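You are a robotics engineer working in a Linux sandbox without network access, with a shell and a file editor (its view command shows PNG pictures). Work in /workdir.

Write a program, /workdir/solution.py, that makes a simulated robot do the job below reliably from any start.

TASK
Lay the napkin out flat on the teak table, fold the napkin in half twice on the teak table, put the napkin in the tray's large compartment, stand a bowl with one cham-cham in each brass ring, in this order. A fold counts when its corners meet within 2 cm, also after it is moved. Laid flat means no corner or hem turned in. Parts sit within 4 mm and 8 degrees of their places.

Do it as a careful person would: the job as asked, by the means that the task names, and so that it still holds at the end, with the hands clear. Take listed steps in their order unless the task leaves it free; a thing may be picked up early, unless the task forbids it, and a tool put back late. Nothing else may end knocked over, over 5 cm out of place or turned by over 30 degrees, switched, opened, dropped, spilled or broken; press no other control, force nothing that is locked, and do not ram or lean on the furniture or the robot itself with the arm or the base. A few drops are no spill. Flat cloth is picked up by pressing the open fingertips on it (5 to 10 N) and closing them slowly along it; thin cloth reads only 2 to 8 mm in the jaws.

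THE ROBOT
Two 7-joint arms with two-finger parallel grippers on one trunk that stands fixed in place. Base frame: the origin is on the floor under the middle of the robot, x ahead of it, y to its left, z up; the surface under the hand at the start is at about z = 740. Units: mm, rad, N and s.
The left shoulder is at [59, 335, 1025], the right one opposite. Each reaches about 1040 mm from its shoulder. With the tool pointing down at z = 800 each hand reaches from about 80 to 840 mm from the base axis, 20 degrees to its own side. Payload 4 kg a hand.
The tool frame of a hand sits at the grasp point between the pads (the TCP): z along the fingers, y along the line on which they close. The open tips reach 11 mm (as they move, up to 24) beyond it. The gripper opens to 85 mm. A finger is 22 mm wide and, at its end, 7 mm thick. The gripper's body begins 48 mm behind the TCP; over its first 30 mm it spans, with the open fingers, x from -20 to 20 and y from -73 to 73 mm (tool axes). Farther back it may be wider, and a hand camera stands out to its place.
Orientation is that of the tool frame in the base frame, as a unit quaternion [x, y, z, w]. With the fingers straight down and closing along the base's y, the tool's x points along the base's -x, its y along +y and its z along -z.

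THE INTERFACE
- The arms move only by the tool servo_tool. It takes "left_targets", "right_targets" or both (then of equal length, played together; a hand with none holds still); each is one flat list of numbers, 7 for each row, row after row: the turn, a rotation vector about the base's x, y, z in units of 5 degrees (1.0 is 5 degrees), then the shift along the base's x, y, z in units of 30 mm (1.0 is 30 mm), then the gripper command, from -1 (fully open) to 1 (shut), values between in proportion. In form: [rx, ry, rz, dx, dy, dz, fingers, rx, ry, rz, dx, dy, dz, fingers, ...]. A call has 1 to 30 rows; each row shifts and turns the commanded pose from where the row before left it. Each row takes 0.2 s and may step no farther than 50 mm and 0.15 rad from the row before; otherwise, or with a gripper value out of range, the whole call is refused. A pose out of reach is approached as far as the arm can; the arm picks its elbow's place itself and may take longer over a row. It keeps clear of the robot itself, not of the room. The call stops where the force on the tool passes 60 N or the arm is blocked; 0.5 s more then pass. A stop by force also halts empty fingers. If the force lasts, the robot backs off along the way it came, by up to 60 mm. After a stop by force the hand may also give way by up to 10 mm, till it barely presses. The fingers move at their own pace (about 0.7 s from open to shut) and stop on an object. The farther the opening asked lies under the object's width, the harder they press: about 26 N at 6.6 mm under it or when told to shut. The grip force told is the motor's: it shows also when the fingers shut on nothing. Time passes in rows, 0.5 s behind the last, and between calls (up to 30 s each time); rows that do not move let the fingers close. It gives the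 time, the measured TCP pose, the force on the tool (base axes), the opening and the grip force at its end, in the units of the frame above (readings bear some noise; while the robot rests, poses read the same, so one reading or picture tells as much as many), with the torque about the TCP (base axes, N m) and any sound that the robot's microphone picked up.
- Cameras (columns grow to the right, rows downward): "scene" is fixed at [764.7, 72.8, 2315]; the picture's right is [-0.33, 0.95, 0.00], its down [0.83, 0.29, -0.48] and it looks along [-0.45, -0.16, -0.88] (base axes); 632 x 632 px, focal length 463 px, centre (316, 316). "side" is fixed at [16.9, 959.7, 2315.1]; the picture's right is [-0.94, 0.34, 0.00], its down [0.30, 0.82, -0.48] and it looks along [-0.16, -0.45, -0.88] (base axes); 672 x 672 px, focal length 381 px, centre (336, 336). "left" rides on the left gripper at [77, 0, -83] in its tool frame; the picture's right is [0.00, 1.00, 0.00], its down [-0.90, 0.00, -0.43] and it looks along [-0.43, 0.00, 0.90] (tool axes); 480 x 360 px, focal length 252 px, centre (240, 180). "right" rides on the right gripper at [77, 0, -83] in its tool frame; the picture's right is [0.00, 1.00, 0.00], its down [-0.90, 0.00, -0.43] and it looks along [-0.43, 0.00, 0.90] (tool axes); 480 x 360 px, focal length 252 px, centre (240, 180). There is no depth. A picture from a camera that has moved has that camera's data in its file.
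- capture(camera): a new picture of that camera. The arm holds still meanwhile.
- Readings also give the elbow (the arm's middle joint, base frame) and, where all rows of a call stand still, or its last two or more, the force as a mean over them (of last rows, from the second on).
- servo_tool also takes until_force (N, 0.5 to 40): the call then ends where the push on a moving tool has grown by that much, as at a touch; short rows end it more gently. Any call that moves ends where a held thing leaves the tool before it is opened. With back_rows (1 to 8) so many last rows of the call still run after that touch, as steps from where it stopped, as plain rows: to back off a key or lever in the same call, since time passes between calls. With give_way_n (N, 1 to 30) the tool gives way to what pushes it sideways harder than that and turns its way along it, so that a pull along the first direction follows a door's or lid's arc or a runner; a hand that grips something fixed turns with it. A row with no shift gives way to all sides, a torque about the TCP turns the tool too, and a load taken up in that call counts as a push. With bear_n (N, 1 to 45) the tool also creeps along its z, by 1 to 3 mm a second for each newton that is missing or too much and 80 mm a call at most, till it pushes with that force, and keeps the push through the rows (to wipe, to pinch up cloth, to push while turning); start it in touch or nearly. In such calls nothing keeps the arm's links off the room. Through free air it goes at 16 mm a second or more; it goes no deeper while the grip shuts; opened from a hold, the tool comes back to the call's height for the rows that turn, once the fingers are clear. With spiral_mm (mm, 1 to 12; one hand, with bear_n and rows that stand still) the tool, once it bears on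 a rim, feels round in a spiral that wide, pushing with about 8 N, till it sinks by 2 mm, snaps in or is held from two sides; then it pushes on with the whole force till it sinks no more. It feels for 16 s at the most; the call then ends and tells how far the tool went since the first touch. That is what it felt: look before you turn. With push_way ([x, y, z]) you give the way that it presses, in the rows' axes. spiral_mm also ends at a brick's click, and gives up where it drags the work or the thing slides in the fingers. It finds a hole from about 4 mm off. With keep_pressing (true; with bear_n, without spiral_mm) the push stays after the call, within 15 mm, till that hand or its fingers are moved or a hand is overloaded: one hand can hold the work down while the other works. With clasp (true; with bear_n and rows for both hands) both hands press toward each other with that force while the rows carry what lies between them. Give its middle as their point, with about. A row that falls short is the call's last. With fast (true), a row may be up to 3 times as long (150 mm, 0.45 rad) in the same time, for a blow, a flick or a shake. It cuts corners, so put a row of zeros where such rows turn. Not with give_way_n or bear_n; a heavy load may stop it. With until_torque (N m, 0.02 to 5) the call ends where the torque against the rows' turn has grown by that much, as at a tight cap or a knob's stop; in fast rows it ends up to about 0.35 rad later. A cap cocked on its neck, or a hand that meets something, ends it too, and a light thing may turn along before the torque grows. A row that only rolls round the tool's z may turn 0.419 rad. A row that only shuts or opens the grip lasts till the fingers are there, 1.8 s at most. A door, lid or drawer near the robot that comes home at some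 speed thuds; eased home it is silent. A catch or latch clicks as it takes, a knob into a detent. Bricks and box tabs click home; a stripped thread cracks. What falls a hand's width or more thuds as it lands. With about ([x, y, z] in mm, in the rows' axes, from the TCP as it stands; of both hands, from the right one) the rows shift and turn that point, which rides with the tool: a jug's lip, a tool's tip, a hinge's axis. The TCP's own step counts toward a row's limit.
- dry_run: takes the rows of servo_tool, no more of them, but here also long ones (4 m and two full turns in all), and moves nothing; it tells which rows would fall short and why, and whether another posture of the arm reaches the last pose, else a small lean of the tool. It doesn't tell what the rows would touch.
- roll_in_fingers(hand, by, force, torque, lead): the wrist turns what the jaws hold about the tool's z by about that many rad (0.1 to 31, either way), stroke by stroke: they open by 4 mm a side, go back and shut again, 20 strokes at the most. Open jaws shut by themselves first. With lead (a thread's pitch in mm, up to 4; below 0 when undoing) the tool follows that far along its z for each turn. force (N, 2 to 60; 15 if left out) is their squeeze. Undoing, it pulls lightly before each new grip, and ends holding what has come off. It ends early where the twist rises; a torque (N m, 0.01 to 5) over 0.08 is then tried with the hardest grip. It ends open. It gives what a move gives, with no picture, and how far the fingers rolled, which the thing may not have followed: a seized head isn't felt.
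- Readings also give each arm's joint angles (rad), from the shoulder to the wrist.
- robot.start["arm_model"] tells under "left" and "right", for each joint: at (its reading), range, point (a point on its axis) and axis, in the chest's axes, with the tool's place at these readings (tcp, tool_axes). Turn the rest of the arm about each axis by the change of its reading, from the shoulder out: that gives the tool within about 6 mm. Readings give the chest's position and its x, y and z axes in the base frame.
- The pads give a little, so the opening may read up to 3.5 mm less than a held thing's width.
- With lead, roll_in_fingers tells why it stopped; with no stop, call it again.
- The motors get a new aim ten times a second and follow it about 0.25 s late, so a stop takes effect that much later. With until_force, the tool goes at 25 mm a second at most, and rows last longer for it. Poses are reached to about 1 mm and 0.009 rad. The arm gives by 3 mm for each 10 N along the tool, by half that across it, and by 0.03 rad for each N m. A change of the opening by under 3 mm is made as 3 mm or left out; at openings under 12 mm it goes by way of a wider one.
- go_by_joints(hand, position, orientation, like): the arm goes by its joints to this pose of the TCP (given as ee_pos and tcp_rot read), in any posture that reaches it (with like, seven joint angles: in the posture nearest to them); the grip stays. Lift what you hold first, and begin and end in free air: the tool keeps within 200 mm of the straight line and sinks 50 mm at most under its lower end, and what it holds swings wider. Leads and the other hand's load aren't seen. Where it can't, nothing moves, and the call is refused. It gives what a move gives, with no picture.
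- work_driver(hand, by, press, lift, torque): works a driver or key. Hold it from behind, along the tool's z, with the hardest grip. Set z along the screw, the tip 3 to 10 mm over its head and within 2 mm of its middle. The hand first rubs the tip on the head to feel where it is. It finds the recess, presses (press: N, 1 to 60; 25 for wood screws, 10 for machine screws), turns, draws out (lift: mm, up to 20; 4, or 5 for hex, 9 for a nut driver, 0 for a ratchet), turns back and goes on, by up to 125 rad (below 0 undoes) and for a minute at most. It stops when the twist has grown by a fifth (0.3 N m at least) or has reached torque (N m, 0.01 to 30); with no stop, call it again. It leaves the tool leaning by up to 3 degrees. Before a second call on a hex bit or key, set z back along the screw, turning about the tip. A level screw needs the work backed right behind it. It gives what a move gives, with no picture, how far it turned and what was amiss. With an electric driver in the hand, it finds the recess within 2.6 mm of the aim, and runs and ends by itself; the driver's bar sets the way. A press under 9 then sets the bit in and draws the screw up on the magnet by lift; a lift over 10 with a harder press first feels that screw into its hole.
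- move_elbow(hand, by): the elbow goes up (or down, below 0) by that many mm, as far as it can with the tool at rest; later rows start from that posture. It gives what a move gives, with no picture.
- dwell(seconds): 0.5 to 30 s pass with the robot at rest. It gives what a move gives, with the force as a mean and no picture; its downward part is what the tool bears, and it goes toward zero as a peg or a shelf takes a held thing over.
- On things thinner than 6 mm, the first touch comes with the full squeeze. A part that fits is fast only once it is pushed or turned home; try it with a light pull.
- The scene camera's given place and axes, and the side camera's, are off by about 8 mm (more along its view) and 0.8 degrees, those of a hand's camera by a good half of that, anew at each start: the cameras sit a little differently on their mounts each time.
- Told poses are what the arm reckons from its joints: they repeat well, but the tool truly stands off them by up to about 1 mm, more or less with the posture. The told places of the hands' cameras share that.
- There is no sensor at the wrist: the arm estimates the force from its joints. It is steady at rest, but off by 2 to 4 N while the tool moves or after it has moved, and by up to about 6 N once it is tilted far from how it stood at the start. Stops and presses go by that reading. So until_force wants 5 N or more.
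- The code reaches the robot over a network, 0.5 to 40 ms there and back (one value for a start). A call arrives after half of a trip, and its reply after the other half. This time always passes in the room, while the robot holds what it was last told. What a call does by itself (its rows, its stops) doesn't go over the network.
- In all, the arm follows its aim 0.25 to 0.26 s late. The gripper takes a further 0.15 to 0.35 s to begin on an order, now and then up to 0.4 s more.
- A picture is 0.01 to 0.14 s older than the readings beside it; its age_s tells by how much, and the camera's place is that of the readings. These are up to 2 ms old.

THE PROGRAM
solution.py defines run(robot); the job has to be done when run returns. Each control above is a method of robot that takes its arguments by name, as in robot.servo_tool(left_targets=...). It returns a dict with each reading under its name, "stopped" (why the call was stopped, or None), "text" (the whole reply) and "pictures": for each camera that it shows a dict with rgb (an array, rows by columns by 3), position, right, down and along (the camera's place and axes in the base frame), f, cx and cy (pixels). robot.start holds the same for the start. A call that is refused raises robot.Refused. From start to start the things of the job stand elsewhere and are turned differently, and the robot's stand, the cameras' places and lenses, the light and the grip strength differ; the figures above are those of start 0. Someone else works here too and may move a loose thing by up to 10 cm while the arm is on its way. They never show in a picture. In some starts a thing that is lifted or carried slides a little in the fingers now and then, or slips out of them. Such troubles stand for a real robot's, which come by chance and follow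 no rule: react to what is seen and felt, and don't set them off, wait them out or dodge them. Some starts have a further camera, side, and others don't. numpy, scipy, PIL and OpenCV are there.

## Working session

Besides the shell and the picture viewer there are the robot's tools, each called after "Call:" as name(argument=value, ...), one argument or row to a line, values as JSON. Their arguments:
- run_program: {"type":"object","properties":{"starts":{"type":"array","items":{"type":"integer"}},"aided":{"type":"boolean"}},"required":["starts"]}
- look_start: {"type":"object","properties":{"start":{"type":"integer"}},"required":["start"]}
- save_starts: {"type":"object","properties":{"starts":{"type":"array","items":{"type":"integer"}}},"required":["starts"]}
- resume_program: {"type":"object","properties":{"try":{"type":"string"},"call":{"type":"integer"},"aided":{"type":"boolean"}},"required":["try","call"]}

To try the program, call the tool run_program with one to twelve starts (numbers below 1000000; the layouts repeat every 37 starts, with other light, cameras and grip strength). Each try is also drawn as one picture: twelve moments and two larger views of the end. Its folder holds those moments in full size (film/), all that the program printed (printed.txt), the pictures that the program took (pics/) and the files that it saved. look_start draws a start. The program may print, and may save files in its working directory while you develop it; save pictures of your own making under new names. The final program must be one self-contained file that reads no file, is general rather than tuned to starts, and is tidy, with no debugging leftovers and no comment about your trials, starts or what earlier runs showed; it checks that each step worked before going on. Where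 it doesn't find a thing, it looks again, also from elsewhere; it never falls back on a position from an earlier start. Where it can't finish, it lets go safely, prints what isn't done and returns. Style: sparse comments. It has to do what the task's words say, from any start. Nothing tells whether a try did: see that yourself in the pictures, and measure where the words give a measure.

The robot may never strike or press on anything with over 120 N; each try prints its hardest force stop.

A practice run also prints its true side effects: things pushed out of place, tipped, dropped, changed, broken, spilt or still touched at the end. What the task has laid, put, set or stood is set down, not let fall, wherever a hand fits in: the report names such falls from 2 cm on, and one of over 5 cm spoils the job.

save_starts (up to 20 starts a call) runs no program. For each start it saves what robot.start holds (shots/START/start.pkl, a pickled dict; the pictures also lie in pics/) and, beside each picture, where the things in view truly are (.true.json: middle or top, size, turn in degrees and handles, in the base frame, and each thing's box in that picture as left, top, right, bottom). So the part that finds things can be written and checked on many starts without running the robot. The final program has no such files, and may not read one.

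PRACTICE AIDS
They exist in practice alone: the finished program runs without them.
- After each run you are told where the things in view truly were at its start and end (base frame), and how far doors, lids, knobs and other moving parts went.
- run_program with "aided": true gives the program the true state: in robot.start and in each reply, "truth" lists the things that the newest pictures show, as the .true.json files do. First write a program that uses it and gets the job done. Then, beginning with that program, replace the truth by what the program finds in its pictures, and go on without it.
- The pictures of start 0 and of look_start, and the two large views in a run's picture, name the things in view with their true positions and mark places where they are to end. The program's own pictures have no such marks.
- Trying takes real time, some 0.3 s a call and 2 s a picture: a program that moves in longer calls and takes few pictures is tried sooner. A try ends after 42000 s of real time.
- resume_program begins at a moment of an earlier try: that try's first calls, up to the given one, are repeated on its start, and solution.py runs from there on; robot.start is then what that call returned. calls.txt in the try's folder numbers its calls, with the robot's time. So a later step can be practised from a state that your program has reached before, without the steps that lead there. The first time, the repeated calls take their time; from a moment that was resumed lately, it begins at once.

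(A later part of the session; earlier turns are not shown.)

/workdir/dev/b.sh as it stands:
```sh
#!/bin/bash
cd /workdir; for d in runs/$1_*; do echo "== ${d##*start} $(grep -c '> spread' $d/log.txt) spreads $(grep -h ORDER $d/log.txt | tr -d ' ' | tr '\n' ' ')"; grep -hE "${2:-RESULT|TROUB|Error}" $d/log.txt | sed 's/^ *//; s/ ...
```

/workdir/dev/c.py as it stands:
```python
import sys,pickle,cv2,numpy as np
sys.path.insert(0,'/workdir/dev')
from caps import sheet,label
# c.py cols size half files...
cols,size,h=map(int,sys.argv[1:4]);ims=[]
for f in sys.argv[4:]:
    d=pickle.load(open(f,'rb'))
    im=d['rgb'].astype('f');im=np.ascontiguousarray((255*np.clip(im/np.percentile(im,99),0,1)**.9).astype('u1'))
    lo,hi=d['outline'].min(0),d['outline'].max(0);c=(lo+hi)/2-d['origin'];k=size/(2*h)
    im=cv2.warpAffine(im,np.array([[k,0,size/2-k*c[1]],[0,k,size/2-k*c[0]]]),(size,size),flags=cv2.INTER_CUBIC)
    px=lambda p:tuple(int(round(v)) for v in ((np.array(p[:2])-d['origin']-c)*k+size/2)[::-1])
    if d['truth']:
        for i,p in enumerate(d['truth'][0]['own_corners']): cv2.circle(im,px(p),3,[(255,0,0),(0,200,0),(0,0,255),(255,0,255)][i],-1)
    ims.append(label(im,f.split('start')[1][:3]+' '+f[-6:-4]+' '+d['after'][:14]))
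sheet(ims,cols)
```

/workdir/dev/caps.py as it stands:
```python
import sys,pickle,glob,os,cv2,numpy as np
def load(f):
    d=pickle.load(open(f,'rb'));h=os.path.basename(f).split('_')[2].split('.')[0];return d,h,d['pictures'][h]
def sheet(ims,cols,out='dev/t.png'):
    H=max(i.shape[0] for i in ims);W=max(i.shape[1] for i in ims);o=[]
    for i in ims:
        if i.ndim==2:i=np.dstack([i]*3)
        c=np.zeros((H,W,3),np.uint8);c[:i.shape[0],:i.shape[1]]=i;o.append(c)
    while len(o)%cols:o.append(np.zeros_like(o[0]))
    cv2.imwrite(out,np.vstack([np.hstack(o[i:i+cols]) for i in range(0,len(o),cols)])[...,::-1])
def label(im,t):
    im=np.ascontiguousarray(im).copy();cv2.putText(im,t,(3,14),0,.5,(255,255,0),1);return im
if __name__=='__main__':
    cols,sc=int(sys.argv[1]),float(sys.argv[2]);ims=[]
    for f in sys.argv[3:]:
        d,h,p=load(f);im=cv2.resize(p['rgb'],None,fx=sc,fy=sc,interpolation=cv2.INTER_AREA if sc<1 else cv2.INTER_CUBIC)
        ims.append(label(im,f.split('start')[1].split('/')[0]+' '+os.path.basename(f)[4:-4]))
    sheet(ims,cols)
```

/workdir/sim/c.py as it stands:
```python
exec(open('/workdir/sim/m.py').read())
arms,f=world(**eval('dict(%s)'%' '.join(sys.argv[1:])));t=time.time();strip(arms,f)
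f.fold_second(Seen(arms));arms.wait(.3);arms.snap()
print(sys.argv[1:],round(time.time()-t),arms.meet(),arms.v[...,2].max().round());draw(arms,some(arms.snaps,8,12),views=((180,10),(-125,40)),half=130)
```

Call:
run_program(
  starts=[963,964,968,969,972,975,977,982,983,984,985,992],
  aided=true,
)

```text
start 963: the program ran to its end; ended at 633 s after 335 calls; force stops 0; side effects: none; picture: runs/114_start963/film.png
truly, at the start (base frame, mm): napkin middle [558.0, -28.0, 768.0], its own corners [[661.0, -33.0, 741.0], [591.0, 54.0, 741.0], [510.0, 58.0, 741.0], [485.0, -127.0, 741.0]], 23% lying open; teak table top [683.0, 8.0, 740.0], turned 90.0 degrees; tray's large compartment top [634.0, -300.0, 744.0], turned 90.0 degrees; steel katori bowl middle [475.0, 394.0, 754.0], turned 109.0 degrees; coconut cham-cham middle [708.0, 294.0, 755.0], turned -160.0 degrees; steel katori bowl middle [500.0, 271.0, 754.0], turned -52.0 degrees; coconut cham-cham middle [727.0, 242.0, 755.0], turned -160.0 degrees; teal tray middle [583.0, -300.0, 749.0], turned -90.0 degrees
truly, at the end (base frame, mm): napkin middle [585.0, 55.0, 745.0], its own corners [[445.0, -20.0, 741.0], [734.0, 42.0, 741.0], [718.0, 6.0, 741.0], [475.0, 15.0, 740.0]], 45% lying open; teak table top [683.0, 8.0, 740.0], turned 90.0 degrees; tray's large compartment top [635.0, -304.0, 744.0], turned 92.0 degrees; steel katori bowl middle [475.0, 394.0, 754.0], turned 109.0 degrees; coconut cham-cham middle [708.0, 294.0, 755.0], turned -160.0 degrees; steel katori bowl middle [500.0, 271.0, 754.0], turned -52.0 degrees; coconut cham-cham middle [727.0, 242.0, 755.0], turned -160.0 degrees; large brass crown middle [605.0, 605.0, 747.0], turned -90.0 degrees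; burner body middle [605.0, 725.0, 754.0], turned -90.0 degrees
Trying again: the corners of the napkin do not meet
Trying again: enough
Trying again: enough
Trying again: enough
Not done: the napkin is not folded twice and in the tray

start 964: the program ran to its end; ended at 558 s after 282 calls; force stops 0; side effects: none; picture: runs/114_start964/film.png
truly, at the start (base frame, mm): napkin middle [533.0, -120.0, 766.0], its own corners [[630.0, -144.0, 741.0], [563.0, -73.0, 741.0], [528.0, -30.0, 741.0], [452.0, -220.0, 741.0]], 25% lying open; teak table top [583.0, -142.0, 740.0], turned 90.0 degrees; tray's large compartment top [534.0, -450.0, 744.0], turned 90.0 degrees; steel katori bowl middle [398.0, 240.0, 754.0], turned 144.0 degrees; coconut cham-cham middle [613.0, 137.0, 755.0], turned 157.0 degrees; steel katori bowl middle [408.0, 67.0, 754.0], turned 107.0 degrees; coconut cham-cham middle [592.0, 86.0, 755.0], turned 157.0 degrees; teal tray middle [483.0, -450.0, 749.0], turned -90.0 degrees; sweets plate middle [602.0, 111.0, 748.0], turned 67.0 degrees
truly, at the end (base frame, mm): napkin middle [533.0, -450.0, 747.0], its own corners [[464.0, -383.0, 754.0], [478.0, -388.0, 747.0], [463.0, -374.0, 745.0], [460.0, -375.0, 758.0]], 25% lying open; teak table top [583.0, -142.0, 740.0], turned 90.0 degrees; tray's large compartment top [534.0, -450.0, 744.0], turned 90.0 degrees; steel katori bowl middle [398.0, 240.0, 754.0], turned 144.0 degrees; coconut cham-cham middle [613.0, 137.0, 755.0], turned 157.0 degrees; steel katori bowl middle [408.0, 67.0, 754.0], turned 107.0 degrees; coconut cham-cham middle [592.0, 86.0, 755.0], turned 157.0 degrees; burner body middle [505.0, 575.0, 754.0], turned -90.0 degrees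; teal tray middle [483.0, -450.0, 749.0], turned -90.0 degrees; large brass crown middle [505.0, 455.0, 747.0], turned -90.0 degrees; table stove middle [585.0, 760.0, 775.0], turned -90.0 degrees

start 968: the program ran to its end; ended at 537 s after 277 calls; force stops 0; side effects: none; picture: runs/114_start968/film.png
truly, at the start (base frame, mm): napkin middle [579.0, -140.0, 762.0], its own corners [[669.0, -194.0, 741.0], [622.0, -101.0, 741.0], [579.0, -38.0, 741.0], [483.0, -230.0, 741.0]], 28% lying open; tray's large compartment top [584.0, -450.0, 744.0], turned 90.0 degrees; steel katori bowl middle [438.0, 217.0, 754.0], turned 112.0 degrees; coconut cham-cham middle [629.0, 178.0, 755.0], turned 150.0 degrees; steel katori bowl middle [406.0, 80.0, 754.0], turned -24.0 degrees; coconut cham-cham middle [601.0, 130.0, 755.0], turned 150.0 degrees; sweets plate middle [615.0, 154.0, 748.0], turned 60.0 degrees; teal tray middle [533.0, -450.0, 749.0], turned -90.0 degrees
truly, at the end (base frame, mm): napkin middle [584.0, -445.0, 747.0], its own corners [[507.0, -375.0, 754.0], [519.0, -364.0, 747.0], [518.0, -364.0, 746.0], [514.0, -369.0, 745.0]], 27% lying open; teak table top [633.0, -142.0, 740.0], turned 90.0 degrees; tray's large compartment top [584.0, -450.0, 744.0], turned 90.0 degrees; steel katori bowl middle [438.0, 217.0, 754.0], turned 112.0 degrees; coconut cham-cham middle [629.0, 178.0, 755.0], turned 150.0 degrees; steel katori bowl middle [406.0, 80.0, 754.0], turned -24.0 degrees; coconut cham-cham middle [601.0, 130.0, 755.0], turned 150.0 degrees; burner body middle [555.0, 575.0, 754.0], turned -90.0 degrees; teal tray middle [533.0, -450.0, 749.0], turned -90.0 degrees; large brass crown middle [555.0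, 455.0, 747.0], turned -90.0 degrees; table stove middle [635.0, 760.0, 775.0], turned -90.0 degrees

start 969: the program ran to its end; ended at 275 s after 152 calls; force stops 0; side effects: none; picture: runs/114_start969/film.png
truly, at the start (base frame, mm): napkin middle [377.0, -29.0, 766.0], its own corners [[459.0, -96.0, 741.0], [426.0, 4.0, 741.0], [397.0, 89.0, 746.0], [271.0, -101.0, 741.0]], 27% lying open; teak table top [483.0, 8.0, 740.0], turned 90.0 degrees; tray's large compartment top [434.0, -300.0, 744.0], turned 90.0 degrees; steel katori bowl middle [255.0, 422.0, 754.0], turned -137.0 degrees; coconut cham-cham middle [427.0, 290.0, 755.0], turned 157.0 degrees; steel katori bowl middle [242.0, 170.0, 754.0], turned 152.0 degrees; coconut cham-cham middle [405.0, 239.0, 755.0], turned 157.0 degrees; teal tray middle [383.0, -300.0, 749.0], turned -90.0 degrees; sweets plate middle [416.0, 265.0, 748.0], turned 67.0 degrees; chrome bezel middle [515.0, 572.0, 743.0], turned -90.0 degrees; stove knob middle [605.0, 575.0, 751.0], turned -55.0 degrees; large brass crown middle [405.0, 605.0, 747.0], turned -90.0 degrees
truly, at the end (base frame, mm): napkin middle [438.0, -299.0, 747.0], its own corners [[511.0, -224.0, 745.0], [504.0, -228.0, 745.0], [512.0, -228.0, 746.0], [510.0, -222.0, 746.0]], 25% lying open; teak table top [483.0, 8.0, 740.0], turned 90.0 degrees; tray's large compartment top [434.0, -300.0, 744.0], turned 90.0 degrees; steel katori bowl middle [255.0, 422.0, 754.0], turned -137.0 degrees; coconut cham-cham middle [427.0, 290.0, 755.0], turned 157.0 degrees; steel katori bowl middle [351.0, 383.0, 754.0], turned 152.0 degrees; coconut cham-cham middle [405.0, 239.0, 755.0], turned 157.0 degrees; large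 brass crown middle [405.0, 605.0, 747.0], turned -90.0 degrees; burner body middle [405.0, 725.0, 754.0], turned -90.0 degrees; chrome bezel middle [515.0, 572.0, 743.0], turned -90.0 degrees; blue spill dish middle [552.0, 700.0, 747.0], turned -90.0 degrees; stove knob middle [605.0, 575.0, 751.0], turned -55.0 degrees; table stove middle [485.0, 910.0, 775.0], turned -90.0 degrees; teal tray middle [383.0, -300.0, 749.0], turned -90.0 degrees

start 972: the program ran to its end; ended at 640 s after 335 calls; force stops 0; side effects: none; picture: runs/114_start972/film.png
truly, at the start (base frame, mm): napkin middle [405.0, -20.0, 762.0], its own corners [[484.0, -97.0, 741.0], [465.0, 8.0, 741.0], [429.0, 71.0, 746.0], [280.0, -63.0, 741.0]], 28% lying open; teak table top [533.0, -42.0, 740.0], turned 90.0 degrees; tray's large compartment top [484.0, -350.0, 744.0], turned 90.0 degrees; steel katori bowl middle [297.0, 330.0, 754.0], turned 173.0 degrees; coconut cham-cham middle [468.0, 271.0, 755.0], turned -164.0 degrees; steel katori bowl middle [323.0, 212.0, 754.0], turned -163.0 degrees; coconut cham-cham middle [484.0, 219.0, 755.0], turned -164.0 degrees; sweets plate middle [476.0, 245.0, 748.0], turned 106.0 degrees; teal tray middle [433.0, -350.0, 749.0], turned -90.0 degrees; chrome bezel middle [565.0, 522.0, 743.0], turned -90.0 degrees; stove knob middle [655.0, 525.0, 751.0], turned -55.0 degrees; large brass crown middle [455.0, 555.0, 747.0], turned -90.0 degrees
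truly, at the end (base frame, mm): napkin middle [384.0, -92.0, 745.0], its own corners [[529.0, 1.0, 741.0], [344.0, 92.0, 743.0], [427.0, -194.0, 746.0], [409.0, -192.0, 745.0]], 53% lying open; teak table top [533.0, -42.0, 740.0], turned 90.0 degrees; tray's large compartment top [484.0, -350.0, 744.0], turned 90.0 degrees; steel katori bowl middle [297.0, 330.0, 754.0], turned 173.0 degrees; coconut cham-cham middle [468.0, 271.0, 755.0], turned -164.0 degrees; steel katori bowl middle [323.0, 212.0, 754.0], turned -163.0 degrees; coconut cham-cham middle [484.0, 219.0, 755.0], turned -164.0 degrees; burner body middle [455.0, 675.0, 754.0], turned -90.0 degrees; large brass crown middle [455.0, 555.0, 747.0], turned -90.0 degrees; chrome bezel middle [565.0, 522.0, 743.0], turned -90.0 degrees; teal tray middle [433.0, -350.0, 749.0], turned -90.0 degrees; blue spill dish middle [602.0, 650.0, 747.0], turned -90.0 degrees; table stove middle [535.0, 860.0, 775.0], turned -90.0 degrees
Trying again: the corners of the napkin do not meet
Trying again: the corners of the napkin do not meet
Trying again: enough
Trying again: enough
Not done: the napkin is not folded twice and in the tray

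start 975: the program ran to its end; ended at 608 s after 322 calls; force stops 0; side effects: none; picture: runs/114_start975/film.png
truly, at the start (base frame, mm): napkin middle [624.0, 314.0, 763.0], its own corners [[704.0, 241.0, 741.0], [688.0, 343.0, 740.0], [637.0, 405.0, 741.0], [510.0, 240.0, 741.0]], 30% lying open; teak table top [683.0, 308.0, 740.0], turned 90.0 degrees; tray's large compartment top [634.0, 0.0, 744.0], turned 90.0 degrees; steel katori bowl middle [487.0, 676.0, 754.0], turned 100.0 degrees; coconut cham-cham middle [716.0, 561.0, 755.0], turned -155.0 degrees; steel katori bowl middle [477.0, 558.0, 754.0], turned 179.0 degrees; coconut cham-cham middle [739.0, 511.0, 755.0], turned -155.0 degrees; teal tray middle [583.0, 0.0, 749.0], turned -90.0 degrees
truly, at the end (base frame, mm): napkin middle [637.0, 2.0, 747.0], its own corners [[703.0, 73.0, 748.0], [713.0, 79.0, 745.0], [714.0, 71.0, 756.0], [709.0, 78.0, 745.0]], 26% lying open; teak table top [683.0, 308.0, 740.0], turned 90.0 degrees; tray's large compartment top [636.0, -11.0, 744.0], turned 93.0 degrees; steel katori bowl middle [487.0, 676.0, 754.0], turned 100.0 degrees; coconut cham-cham middle [716.0, 561.0, 755.0], turned -155.0 degrees; steel katori bowl middle [477.0, 558.0, 754.0], turned 179.0 degrees; coconut cham-cham middle [739.0, 511.0, 755.0], turned -155.0 degrees
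Trying again: the corners of the napkin do not meet

start 977: the program ran to its end; ended at 292 s after 153 calls; force stops 0; side effects: none; picture: runs/114_start977/film.png
truly, at the start (base frame, mm): napkin middle [474.0, -76.0, 761.0], its own corners [[569.0, -85.0, 741.0], [531.0, -5.0, 741.0], [454.0, 48.0, 741.0], [374.0, -171.0, 741.0]], 32% lying open; teak table top [583.0, -42.0, 740.0], turned 90.0 degrees; tray's large compartment top [534.0, -350.0, 744.0], turned 90.0 degrees; steel katori bowl middle [443.0, 371.0, 754.0], turned -106.0 degrees; coconut cham-cham middle [600.0, 161.0, 755.0], turned -173.0 degrees; steel katori bowl middle [372.0, 208.0, 754.0], turned -78.0 degrees; coconut cham-cham middle [607.0, 107.0, 755.0], turned -173.0 degrees; teal tray middle [483.0, -350.0, 749.0], turned -90.0 degrees; sweets plate middle [604.0, 134.0, 748.0], turned 97.0 degrees; large brass crown middle [505.0, 555.0, 747.0], turned -90.0 degrees; chrome bezel middle [615.0, 522.0, 743.0], turned -90.0 degrees; stove knob middle [705.0, 525.0, 751.0], turned -55.0 degrees
truly, at the end (base frame, mm): napkin middle [537.0, -348.0, 747.0], its own corners [[610.0, -269.0, 746.0], [605.0, -273.0, 745.0], [608.0, -284.0, 749.0], [607.0, -269.0, 752.0]], 26% lying open; teak table top [583.0, -42.0, 740.0], turned 90.0 degrees; tray's large compartment top [534.0, -351.0, 744.0], turned 91.0 degrees; steel katori bowl middle [443.0, 371.0, 754.0], turned -106.0 degrees; coconut cham-cham middle [595.0, 199.0, 755.0], turned -169.0 degrees; steel katori bowl middle [372.0, 208.0, 754.0], turned -78.0 degrees; coconut cham-cham middle [605.0, 145.0, 755.0], turned -169.0 degrees; burner body middle [505.0, 675.0, 754.0], turned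 -90.0 degrees; large brass crown middle [505.0, 555.0, 747.0], turned -90.0 degrees; teal tray middle [483.0, -352.0, 749.0], turned -89.0 degrees; chrome bezel middle [615.0, 522.0, 743.0], turned -90.0 degrees

start 982: the program ran to its end; ended at 608 s after 316 calls; force stops 0; side effects: none; picture: runs/114_start982/film.png
truly, at the start (base frame, mm): napkin middle [434.0, -92.0, 766.0], its own corners [[528.0, -145.0, 741.0], [476.0, -56.0, 741.0], [436.0, 20.0, 741.0], [331.0, -172.0, 741.0]], 27% lying open; teak table top [483.0, -92.0, 740.0], turned 90.0 degrees; tray's large compartment top [434.0, -400.0, 744.0], turned 90.0 degrees; steel katori bowl middle [350.0, 220.0, 754.0], turned -6.0 degrees; coconut cham-cham middle [542.0, 121.0, 755.0], turned 163.0 degrees; steel katori bowl middle [331.0, 114.0, 754.0], turned -77.0 degrees; coconut cham-cham middle [525.0, 69.0, 755.0], turned 163.0 degrees; sweets plate middle [534.0, 95.0, 748.0], turned 73.0 degrees; teal tray middle [383.0, -400.0, 749.0], turned -90.0 degrees
truly, at the end (base frame, mm): napkin middle [490.0, -22.0, 749.0], its own corners [[577.0, 31.0, 741.0], [573.0, 42.0, 741.0], [302.0, 37.0, 742.0], [478.0, -173.0, 749.0]], 51% lying open; teak table top [483.0, -92.0, 740.0], turned 90.0 degrees; tray's large compartment top [434.0, -400.0, 744.0], turned 90.0 degrees; steel katori bowl middle [350.0, 220.0, 754.0], turned -6.0 degrees; coconut cham-cham middle [538.0, 153.0, 755.0], turned 165.0 degrees; steel katori bowl middle [331.0, 114.0, 754.0], turned -77.0 degrees; coconut cham-cham middle [524.0, 100.0, 755.0], turned 165.0 degrees; burner body middle [405.0, 625.0, 754.0], turned -90.0 degrees; large brass crown middle [405.0, 505.0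, 747.0], turned -90.0 degrees; table stove middle [485.0, 810.0, 775.0], turned -90.0 degrees; teal tray middle [383.0, -400.0, 749.0], turned -90.0 degrees; blue spill dish middle [552.0, 600.0, 747.0], turned -90.0 degrees; chrome bezel middle [515.0, 472.0, 743.0], turned -90.0 degrees; stove knob middle [605.0, 475.0, 751.0], turned -55.0 degrees
Trying again: the corners of the napkin do not meet
Trying again: the corners of the napkin do not meet
Trying again: enough
Trying again: enough
Not done: the napkin is not folded twice and in the tray

start 983: the program ran to its end; ended at 643 s after 326 calls; force stops 0; side effects: none; picture: runs/114_start983/film.png
truly, at the start (base frame, mm): napkin middle [410.0, -228.0, 764.0], its own corners [[496.0, -292.0, 741.0], [470.0, -189.0, 741.0], [443.0, -129.0, 741.0], [284.0, -282.0, 741.0]], 26% lying open; teak table top [533.0, -242.0, 740.0], turned 90.0 degrees; tray's large compartment top [484.0, -550.0, 744.0], turned 90.0 degrees; steel katori bowl middle [335.0, 143.0, 754.0], turned 150.0 degrees; coconut cham-cham middle [548.0, 109.0, 755.0], turned 150.0 degrees; steel katori bowl middle [364.0, -7.0, 754.0], turned -150.0 degrees; coconut cham-cham middle [521.0, 61.0, 755.0], turned 150.0 degrees; teal tray middle [433.0, -550.0, 749.0], turned -90.0 degrees; sweets plate middle [535.0, 85.0, 748.0], turned 60.0 degrees; large brass crown middle [455.0, 355.0, 747.0], turned -90.0 degrees
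truly, at the end (base frame, mm): napkin middle [485.0, -320.0, 743.0], its own corners [[562.0, -261.0, 741.0], [544.0, -272.0, 741.0], [558.0, -244.0, 760.0], [562.0, -241.0, 741.0]], 27% lying open; teak table top [533.0, -242.0, 740.0], turned 90.0 degrees; tray's large compartment top [484.0, -550.0, 744.0], turned 90.0 degrees; steel katori bowl middle [335.0, 143.0, 754.0], turned 150.0 degrees; coconut cham-cham middle [548.0, 109.0, 755.0], turned 150.0 degrees; steel katori bowl middle [364.0, -7.0, 754.0], turned -150.0 degrees; coconut cham-cham middle [521.0, 61.0, 755.0], turned 150.0 degrees; teal tray middle [433.0, -550.0, 749.0], turned -90.0 degrees; table stove middle [535.0, 660.0, 775.0], turned -90.0 degrees; burner body middle [455.0, 475.0, 754.0], turned -90.0 degrees; large brass crown middle [455.0, 355.0, 747.0], turned -90.0 degrees
Trying again: a hand fell short
Trying again: the fingers do not hold the cloth
Trying again: the corners of the napkin do not meet
Trying again: enough
Trying again: enough
Trying again: enough
Not done: the napkin is not folded twice and in the tray

start 984: the program ran to its end; ended at 626 s after 320 calls; force stops 0; side effects: none; picture: runs/114_start984/film.png
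truly, at the start (base frame, mm): napkin middle [686.0, -104.0, 767.0], its own corners [[774.0, -157.0, 741.0], [722.0, -62.0, 740.0], [677.0, -6.0, 741.0], [586.0, -186.0, 748.0]], 24% lying open; teak table top [733.0, -142.0, 740.0], turned 90.0 degrees; tray's large compartment top [684.0, -450.0, 744.0], turned 90.0 degrees; steel katori bowl middle [515.0, 267.0, 754.0], turned -65.0 degrees; coconut cham-cham middle [675.0, 169.0, 755.0], turned -162.0 degrees; steel katori bowl middle [504.0, 80.0, 754.0], turned 83.0 degrees; coconut cham-cham middle [692.0, 117.0, 755.0], turned -162.0 degrees; sweets plate middle [684.0, 143.0, 748.0], turned 108.0 degrees; teal tray middle [633.0, -450.0, 749.0], turned -90.0 degrees; large brass crown middle [655.0, 455.0, 747.0], turned -90.0 degrees
truly, at the end (base frame, mm): napkin middle [629.0, -147.0, 742.0], its own corners [[474.0, -306.0, 745.0], [477.0, 4.0, 751.0], [781.0, 12.0, 741.0], [765.0, -280.0, 773.0]], 96% lying open; teak table top [733.0, -142.0, 740.0], turned 90.0 degrees; tray's large compartment top [684.0, -450.0, 744.0], turned 90.0 degrees; steel katori bowl middle [515.0, 267.0, 754.0], turned -65.0 degrees; coconut cham-cham middle [675.0, 169.0, 755.0], turned -162.0 degrees; steel katori bowl middle [504.0, 80.0, 754.0], turned 83.0 degrees; coconut cham-cham middle [692.0, 117.0, 755.0], turned -162.0 degrees
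Trying again: the corners of the napkin do not meet
Trying again: enough
Trying again: enough
Trying again: enough
Not done: the napkin is not folded twice and in the tray

start 985: the program ran to its end; ended at 382 s after 202 calls; force stops 0; side effects: none; picture: runs/114_start985/film.png
truly, at the start (base frame, mm): napkin middle [549.0, 280.0, 767.0], its own corners [[641.0, 223.0, 741.0], [594.0, 319.0, 741.0], [543.0, 412.0, 741.0], [447.0, 202.0, 741.0]], 29% lying open; teak table top [683.0, 208.0, 740.0], turned 90.0 degrees; tray's large compartment top [634.0, -100.0, 744.0], turned 90.0 degrees; steel katori bowl middle [483.0, 599.0, 754.0], turned 121.0 degrees; coconut cham-cham middle [676.0, 520.0, 755.0], turned 166.0 degrees; steel katori bowl middle [458.0, 464.0, 754.0], turned -112.0 degrees; coconut cham-cham middle [663.0, 467.0, 755.0], turned 166.0 degrees; teal tray middle [583.0, -100.0, 749.0], turned -90.0 degrees; sweets plate middle [669.0, 494.0, 748.0], turned 76.0 degrees
truly, at the end (base frame, mm): napkin middle [637.0, -102.0, 748.0], its own corners [[719.0, -26.0, 751.0], [713.0, -41.0, 745.0], [714.0, -41.0, 745.0], [709.0, -23.0, 745.0]], 26% lying open; teak table top [683.0, 208.0, 740.0], turned 90.0 degrees; tray's large compartment top [634.0, -101.0, 744.0], turned 91.0 degrees; steel katori bowl middle [483.0, 599.0, 754.0], turned 121.0 degrees; coconut cham-cham middle [676.0, 520.0, 755.0], turned 166.0 degrees; steel katori bowl middle [458.0, 464.0, 754.0], turned -112.0 degrees; coconut cham-cham middle [663.0, 467.0, 755.0], turned 166.0 degrees

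start 992: the program ran to its end; ended at 614 s after 323 calls; force stops 0; side effects: none; picture: runs/114_start992/film.png
truly, at the start (base frame, mm): napkin middle [558.0, -102.0, 766.0], its own corners [[633.0, -180.0, 741.0], [635.0, -70.0, 741.0], [579.0, -7.0, 741.0], [438.0, -149.0, 741.0]], 27% lying open; teak table top [683.0, -92.0, 740.0], turned 90.0 degrees; tray's large compartment top [634.0, -400.0, 744.0], turned 90.0 degrees; steel katori bowl middle [554.0, 305.0, 754.0], turned 81.0 degrees; coconut cham-cham middle [672.0, 129.0, 755.0], turned -147.0 degrees; steel katori bowl middle [478.0, 102.0, 754.0], turned 159.0 degrees; coconut cham-cham middle [702.0, 83.0, 755.0], turned -147.0 degrees; teal tray middle [583.0, -400.0, 749.0], turned -90.0 degrees; sweets plate middle [687.0, 106.0, 748.0], turned 123.0 degrees
truly, at the end (base frame, mm): napkin middle [594.0, -108.0, 745.0], its own corners [[669.0, -261.0, 743.0], [649.0, 31.0, 741.0], [450.0, 42.0, 741.0], [476.0, -263.0, 765.0]], 71% lying open; teak table top [683.0, -92.0, 740.0], turned 90.0 degrees; tray's large compartment top [636.0, -409.0, 744.0], turned 93.0 degrees; steel katori bowl middle [554.0, 305.0, 754.0], turned 81.0 degrees; coconut cham-cham middle [671.0, 148.0, 755.0], turned -146.0 degrees; steel katori bowl middle [479.0, 108.0, 754.0], turned 156.0 degrees; coconut cham-cham middle [702.0, 103.0, 755.0], turned -146.0 degrees; burner body middle [605.0, 625.0, 754.0], turned -90.0 degrees; large brass crown middle [605.0, 505.0, 747.0], turned -90.0 degrees
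Trying again: the corners of the napkin do not meet
Trying again: enough
Trying again: enough
Trying again: enough
Not done: the napkin is not folded twice and in the tray
```

```bash
cd /workdir; sed -i 's/cut -c1-120/cut -c1-140/' dev/b.sh; dev/b.sh 114 "RESULT|TROUB|Error" 24 | sed 's/rect \[[0-9 ]*\] //'; cat runs/114*/printed.txt | sort | uniq -c
```

```text
== 963 8 spreads ORDER[0,3,2,1]shear18 
strip u 1 B-A [1 2 0] C-D [7 5 0] len 315 312 skew -1 C [739. 12. 741.]
second max 41 A [-3 10] B [-4 34] D [-10 -6] z [17 1 1 1] short [3 11] v 3 Av 168
align max 40 A [-2 14] B [-3 33] D [-9 -7] z [15 1 1 1] short [3 11] v 82 Av 171
== 964 5 spreads ORDER[0,3,2,1]shear8 
strip u 1 B-A [3 9 1] C-D [15 17 0] len 310 302 skew 0 C [633. -133. 746.]
second max 28 A [-4 -6] B [4 -2] D [-16 -15] z [15 17 2 3] short [10 7] v 2 Av 156
align max 27 A [-2 -8] B [5 -3] D [-14 -16] z [15 17 2 3] short [12 6] v 88 Av 157
stow max 25 A [2 -18] B [3 -2] D [-14 -15] z [12 20 8 7] short [6 18] v 89 Av 144 off [-1 -13]
smooth max 26 A [0 -11] B [4 -1] D [-15 -15] z [14 19 7 7] short [9 14] v 84 Av 152
smooth max 25 A [-2 -10] B [4 -2] D [-14 -14] z [14 19 6 7] short [7 15] v 78 Av 147
e_room max 25 A [0 -13] B [3 -2] D [-15 -15] z [13 19 7 7] short [6 16] v 90 Av 146 off [2 -11]
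smooth max 25 A [0 -13] B [3 -2] D [-15 -14] z [14 20 7 7] short [6 16] v 83 Av 146
smooth max 25 A [-1 -9] B [3 -1] D [-15 -14] z [14 18 5 7] short [7 15] v 78 Av 149
centre max 25 A [-1 -9] B [3 -1] D [-15 -14] z [14 18 5 7] short [7 14] v 89 Av 147 off [-1 1]
== 968 4 spreads ORDER[0,1,2,3]shear13 
strip u 1 B-A [-7 13 15] C-D [-4 8 1] len 310 315 skew -1 C [693. -137. 742.]
second max 12 A [3 -3] B [-4 1] D [4 -8] z [9 2 1 1] short [4 6] v -6 Av 158
align max 12 A [5 -4] B [-4 1] D [5 -7] z [9 2 1 1] short [3 5] v 90 Av 152
stow max 35 A [19 -27] B [-2 0] D [3 -5] z [13 7 6 5] short [2 29] v 83 Av 134 off [4 -7]
smooth max 35 A [20 -27] B [-2 0] D [3 -5] z [13 7 6 5] short [3 30] v 82 Av 136
smooth max 26 A [15 -18] B [-2 0] D [3 -5] z [13 7 6 5] short [4 20] v 80 Av 142
e_room max 26 A [16 -18] B [-2 0] D [4 -5] z [13 7 6 5] short [5 20] v 89 Av 141 off [0 -9]
smooth max 23 A [14 -16] B [-2 0] D [4 -5] z [13 7 6 5] short [4 18] v 86 Av 144
smooth max 18 A [10 -11] B [-2 0] D [3 -5] z [14 7 6 5] short [6 12] v 84 Av 149
centre max 18 A [11 -11] B [-1 0] D [4 -5] z [14 7 6 5] short [5 13] v 88 Av 148 off [0 2]
== 969 1 spreads ORDER[2,3,0,1]shear-20 
strip u -1 B-A [5 11 0] C-D [6 8 1] len 312 315 skew -2 C [631. -86. 742.]
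second max 11 A [2 -5] B [-1 2] D [-5 -9] z [2 2 1 1] short [0 0] v -6 Av 165
align max 12 A [1 -5] B [-1 2] D [-5 -9] z [2 2 1 1] short [0 1] v 89 Av 159
stow max 8 A [1 -4] B [-2 1] D [-7 -4] z [6 6 5 5] short [0 0] v 93 Av 160 off [-3 -6]
centre max 9 A [1 -4] B [-1 2] D [-7 -4] z [6 6 5 5] short [0 0] v 90 Av 159 off [2 4]
== 972 5 spreads ORDER[2,3,0,1]shear-12 ORDER[1,0,3,2]shear-12 
strip u -1 B-A [1 7 1] C-D [5 6 1] len 314 315 skew 1 C [635. -129. 742.]
second max 24 A [-5 15] B [-9 16] D [-5 -5] z [12 12 1 1] short [2 0] v -1 Av 172
align max 24 A [-6 15] B [-9 16] D [-5 -5] z [13 12 2 1] short [0 0] v 87 Av 169
strip u -1 B-A [-3 -17 0] C-D [36 -13 0] len 316 312 skew -1 C [621. -145. 744.]
second max 44 A [2 1] B [-2 26] D [-38 8] z [18 1 1 1] short [0 22] v -4 Av 152
align max 43 A [1 0] B [-1 26] D [-38 9] z [18 1 1 1] short [0 24] v 89 Av 149
smooth max 42 A [0 3] B [-2 26] D [-37 8] z [18 1 2 1] short [0 22] v 95 Av 150
smooth max 42 A [-1 3] B [-3 26] D [-39 7] z [18 1 2 1] short [0 22] v 102 Av 151
smooth max 41 A [0 4] B [-2 26] D [-38 8] z [18 1 2 1] short [0 19] v 110 Av 153
== 975 5 spreads ORDER[2,3,0,1]shear-16 ORDER[2,1,0,3]shear-3 
strip u -1 B-A [22 14 0] C-D [5 14 0] len 315 315 skew 1 C [736. 223. 741.]
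second max 29 A [-26 9] B [-12 13] D [-4 -11] z [3 5 2 1] short [19 0] v 2 Av 168
align max 30 A [-25 9] B [-13 12] D [-4 -11] z [3 5 2 1] short [17 0] v 88 Av 164
strip u -1 B-A [9 6 2] C-D [-7 -5 9] len 306 317 skew -2 C [720. 230. 750.]
second max 16 A [5 4] B [11 8] D [6 5] z [17 3 5 1] short [4 1] v 4 Av 161
align max 16 A [5 4] B [10 9] D [6 5] z [17 3 5 1] short [1 0] v 88 Av 157
stow max 25 A [18 -15] B [11 6] D [6 5] z [13 6 9 5] short [0 18] v 101 Av 141 off [-10 -13]
smooth max 14 A [11 -2] B [11 6] D [5 5] z [16 5 8 5] short [0 6] v 105 Av 150
centre max 14 A [11 -2] B [10 6] D [6 5] z [16 5 8 5] short [0 6] v 91 Av 149 off [4 0]
== 977 1 spreads ORDER[2,3,0,1]shear-14 
strip u -1 B-A [7 9 1] C-D [4 10 0] len 314 313 skew 0 C [646. -131. 741.]
second max 14 A [-2 -13] B [-2 -1] D [-4 -11] z [5 8 1 1] short [0 5] v -2 Av 161
align max 15 A [-2 -14] B [-2 -1] D [-4 -11] z [5 9 1 1] short [0 7] v 90 Av 157
smooth max 13 A [-5 -8] B [-3 0] D [-4 -11] z [6 7 1 1] short [0 3] v 98 Av 157
stow max 23 A [1 -22] B [-2 0] D [-4 -5] z [8 13 6 5] short [0 18] v 93 Av 141 off [-2 -12]
smooth max 16 A [-2 -16] B [-2 -1] D [-5 -5] z [9 12 6 5] short [0 11] v 98 Av 148
centre max 15 A [-2 -15] B [-3 0] D [-5 -4] z [9 12 6 5] short [0 11] v 91 Av 149 off [1 3]
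== 982 5 spreads ORDER[2,3,0,1]shear-15 ORDER[2,3,0,1]shear-4 
strip u -1 B-A [-1 1 1] C-D [14 5 0] len 316 313 skew 1 C [636. -179. 741.]
second max 31 A [-5 15] B [-5 25] D [-12 -4] z [3 5 2 1] short [5 6] v 3 Av 167
align max 30 A [-5 15] B [-6 25] D [-12 -4] z [3 5 2 1] short [4 7] v 89 Av 166
strip u -1 B-A [2 14 9] C-D [-2 1 0] len 304 317 skew -1 C [629. -183. 741.]
second max 19 A [-1 16] B [1 15] D [3 -2] z [3 3 1 1] short [2 0] v 0 Av 167
align max 18 A [0 16] B [2 14] D [3 -2] z [3 3 1 1] short [1 0] v 89 Av 165
== 983 10 spreads ORDER[2,3,0,1]shear-16 
TROUBLE a hand fell short
TROUBLE the fingers do not hold the cloth
TROUBLE the fingers do not hold the cloth
strip u -1 B-A [-2 4 1] C-D [16 8 -3] len 309 306 skew 1 C [633. -323. 747.]
second max 36 A [-5 18] B [-1 20] D [-18 -11] z [19 1 1 1] short [2 0] v 5 Av 168
align max 37 A [-4 17] B [0 20] D [-18 -11] z [20 1 1 1] short [1 0] v 89 Av 166
== 984 8 spreads ORDER[0,3,2,1]shear15 
strip u 1 B-A [13 20 0] C-D [-21 30 -17] len 314 305 skew 3 C [794. -151. 741.]
second max 42 A [16 -20] B [19 -12] D [27 -32] z [13 19 1 9] short [11 16] v 5 Av 153
align max 40 A [17 -20] B [19 -12] D [25 -30] z [13 20 1 9] short [8 21] v 86 Av 146
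smooth max 40 A [15 -8] B [20 -6] D [26 -30] z [6 6 1 4] short [15 7] v 84 Av 157
== 985 3 spreads ORDER[0,3,2,1]shear-5 
strip u -1 B-A [-1 5 3] C-D [0 0 1] len 310 315 skew 0 C [727. 116. 742.]
second max 28 A [10 -10] B [-9 9] D [-2 -1] z [12 5 2 1] short [3 23] v -2 Av 147
align max 27 A [10 -10] B [-9 8] D [-1 -1] z [12 5 2 1] short [6 20] v 88 Av 150
smooth max 20 A [7 1] B [-9 9] D [-1 -2] z [9 1 2 1] short [4 13] v 98 Av 150
smooth max 24 A [4 22] B [-7 17] D [-1 -2] z [4 1 1 1] short [5 3] v 103 Av 163
stow max 18 A [5 16] B [-5 17] D [-1 0] z [11 5 5 5] short [5 7] v 92 Av 157 off [3 -16]
centre max 19 A [5 15] B [-5 18] D [-1 0] z [11 5 5 5] short [3 9] v 90 Av 153 off [3 0]
== 992 9 spreads ORDER[2,3,0,1]shear-20 
strip u -1 B-A [-3 8 1] C-D [6 12 1] len 314 310 skew 0 C [738. -184. 742.]
second max 18 A [-3 -5] B [1 4] D [-5 -11] z [18 5 2 1] short [1 0] v -3 Av 162
align max 18 A [-3 -6] B [1 3] D [-6 -12] z [18 6 2 1] short [1 0] v 89 Av 162
      6 Not done: the napkin is not folded twice and in the tray
      1 Trying again: a hand fell short
     16 Trying again: enough
      9 Trying again: the corners of the napkin do not meet
      1 Trying again: the fingers do not hold the cloth
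```

```bash
cd /workdir; python3 dev/c.py 8 192 230 $(ls runs/114_start964/cloth_*.pkl | head -11) $(ls runs/114_start968/cloth_*.pkl | head -9) $(ls runs/114_start983/cloth_*.pkl | head -20)  $(ls runs/114_start984/cloth_*.pkl | head -24)
```

```text
(no output)
```

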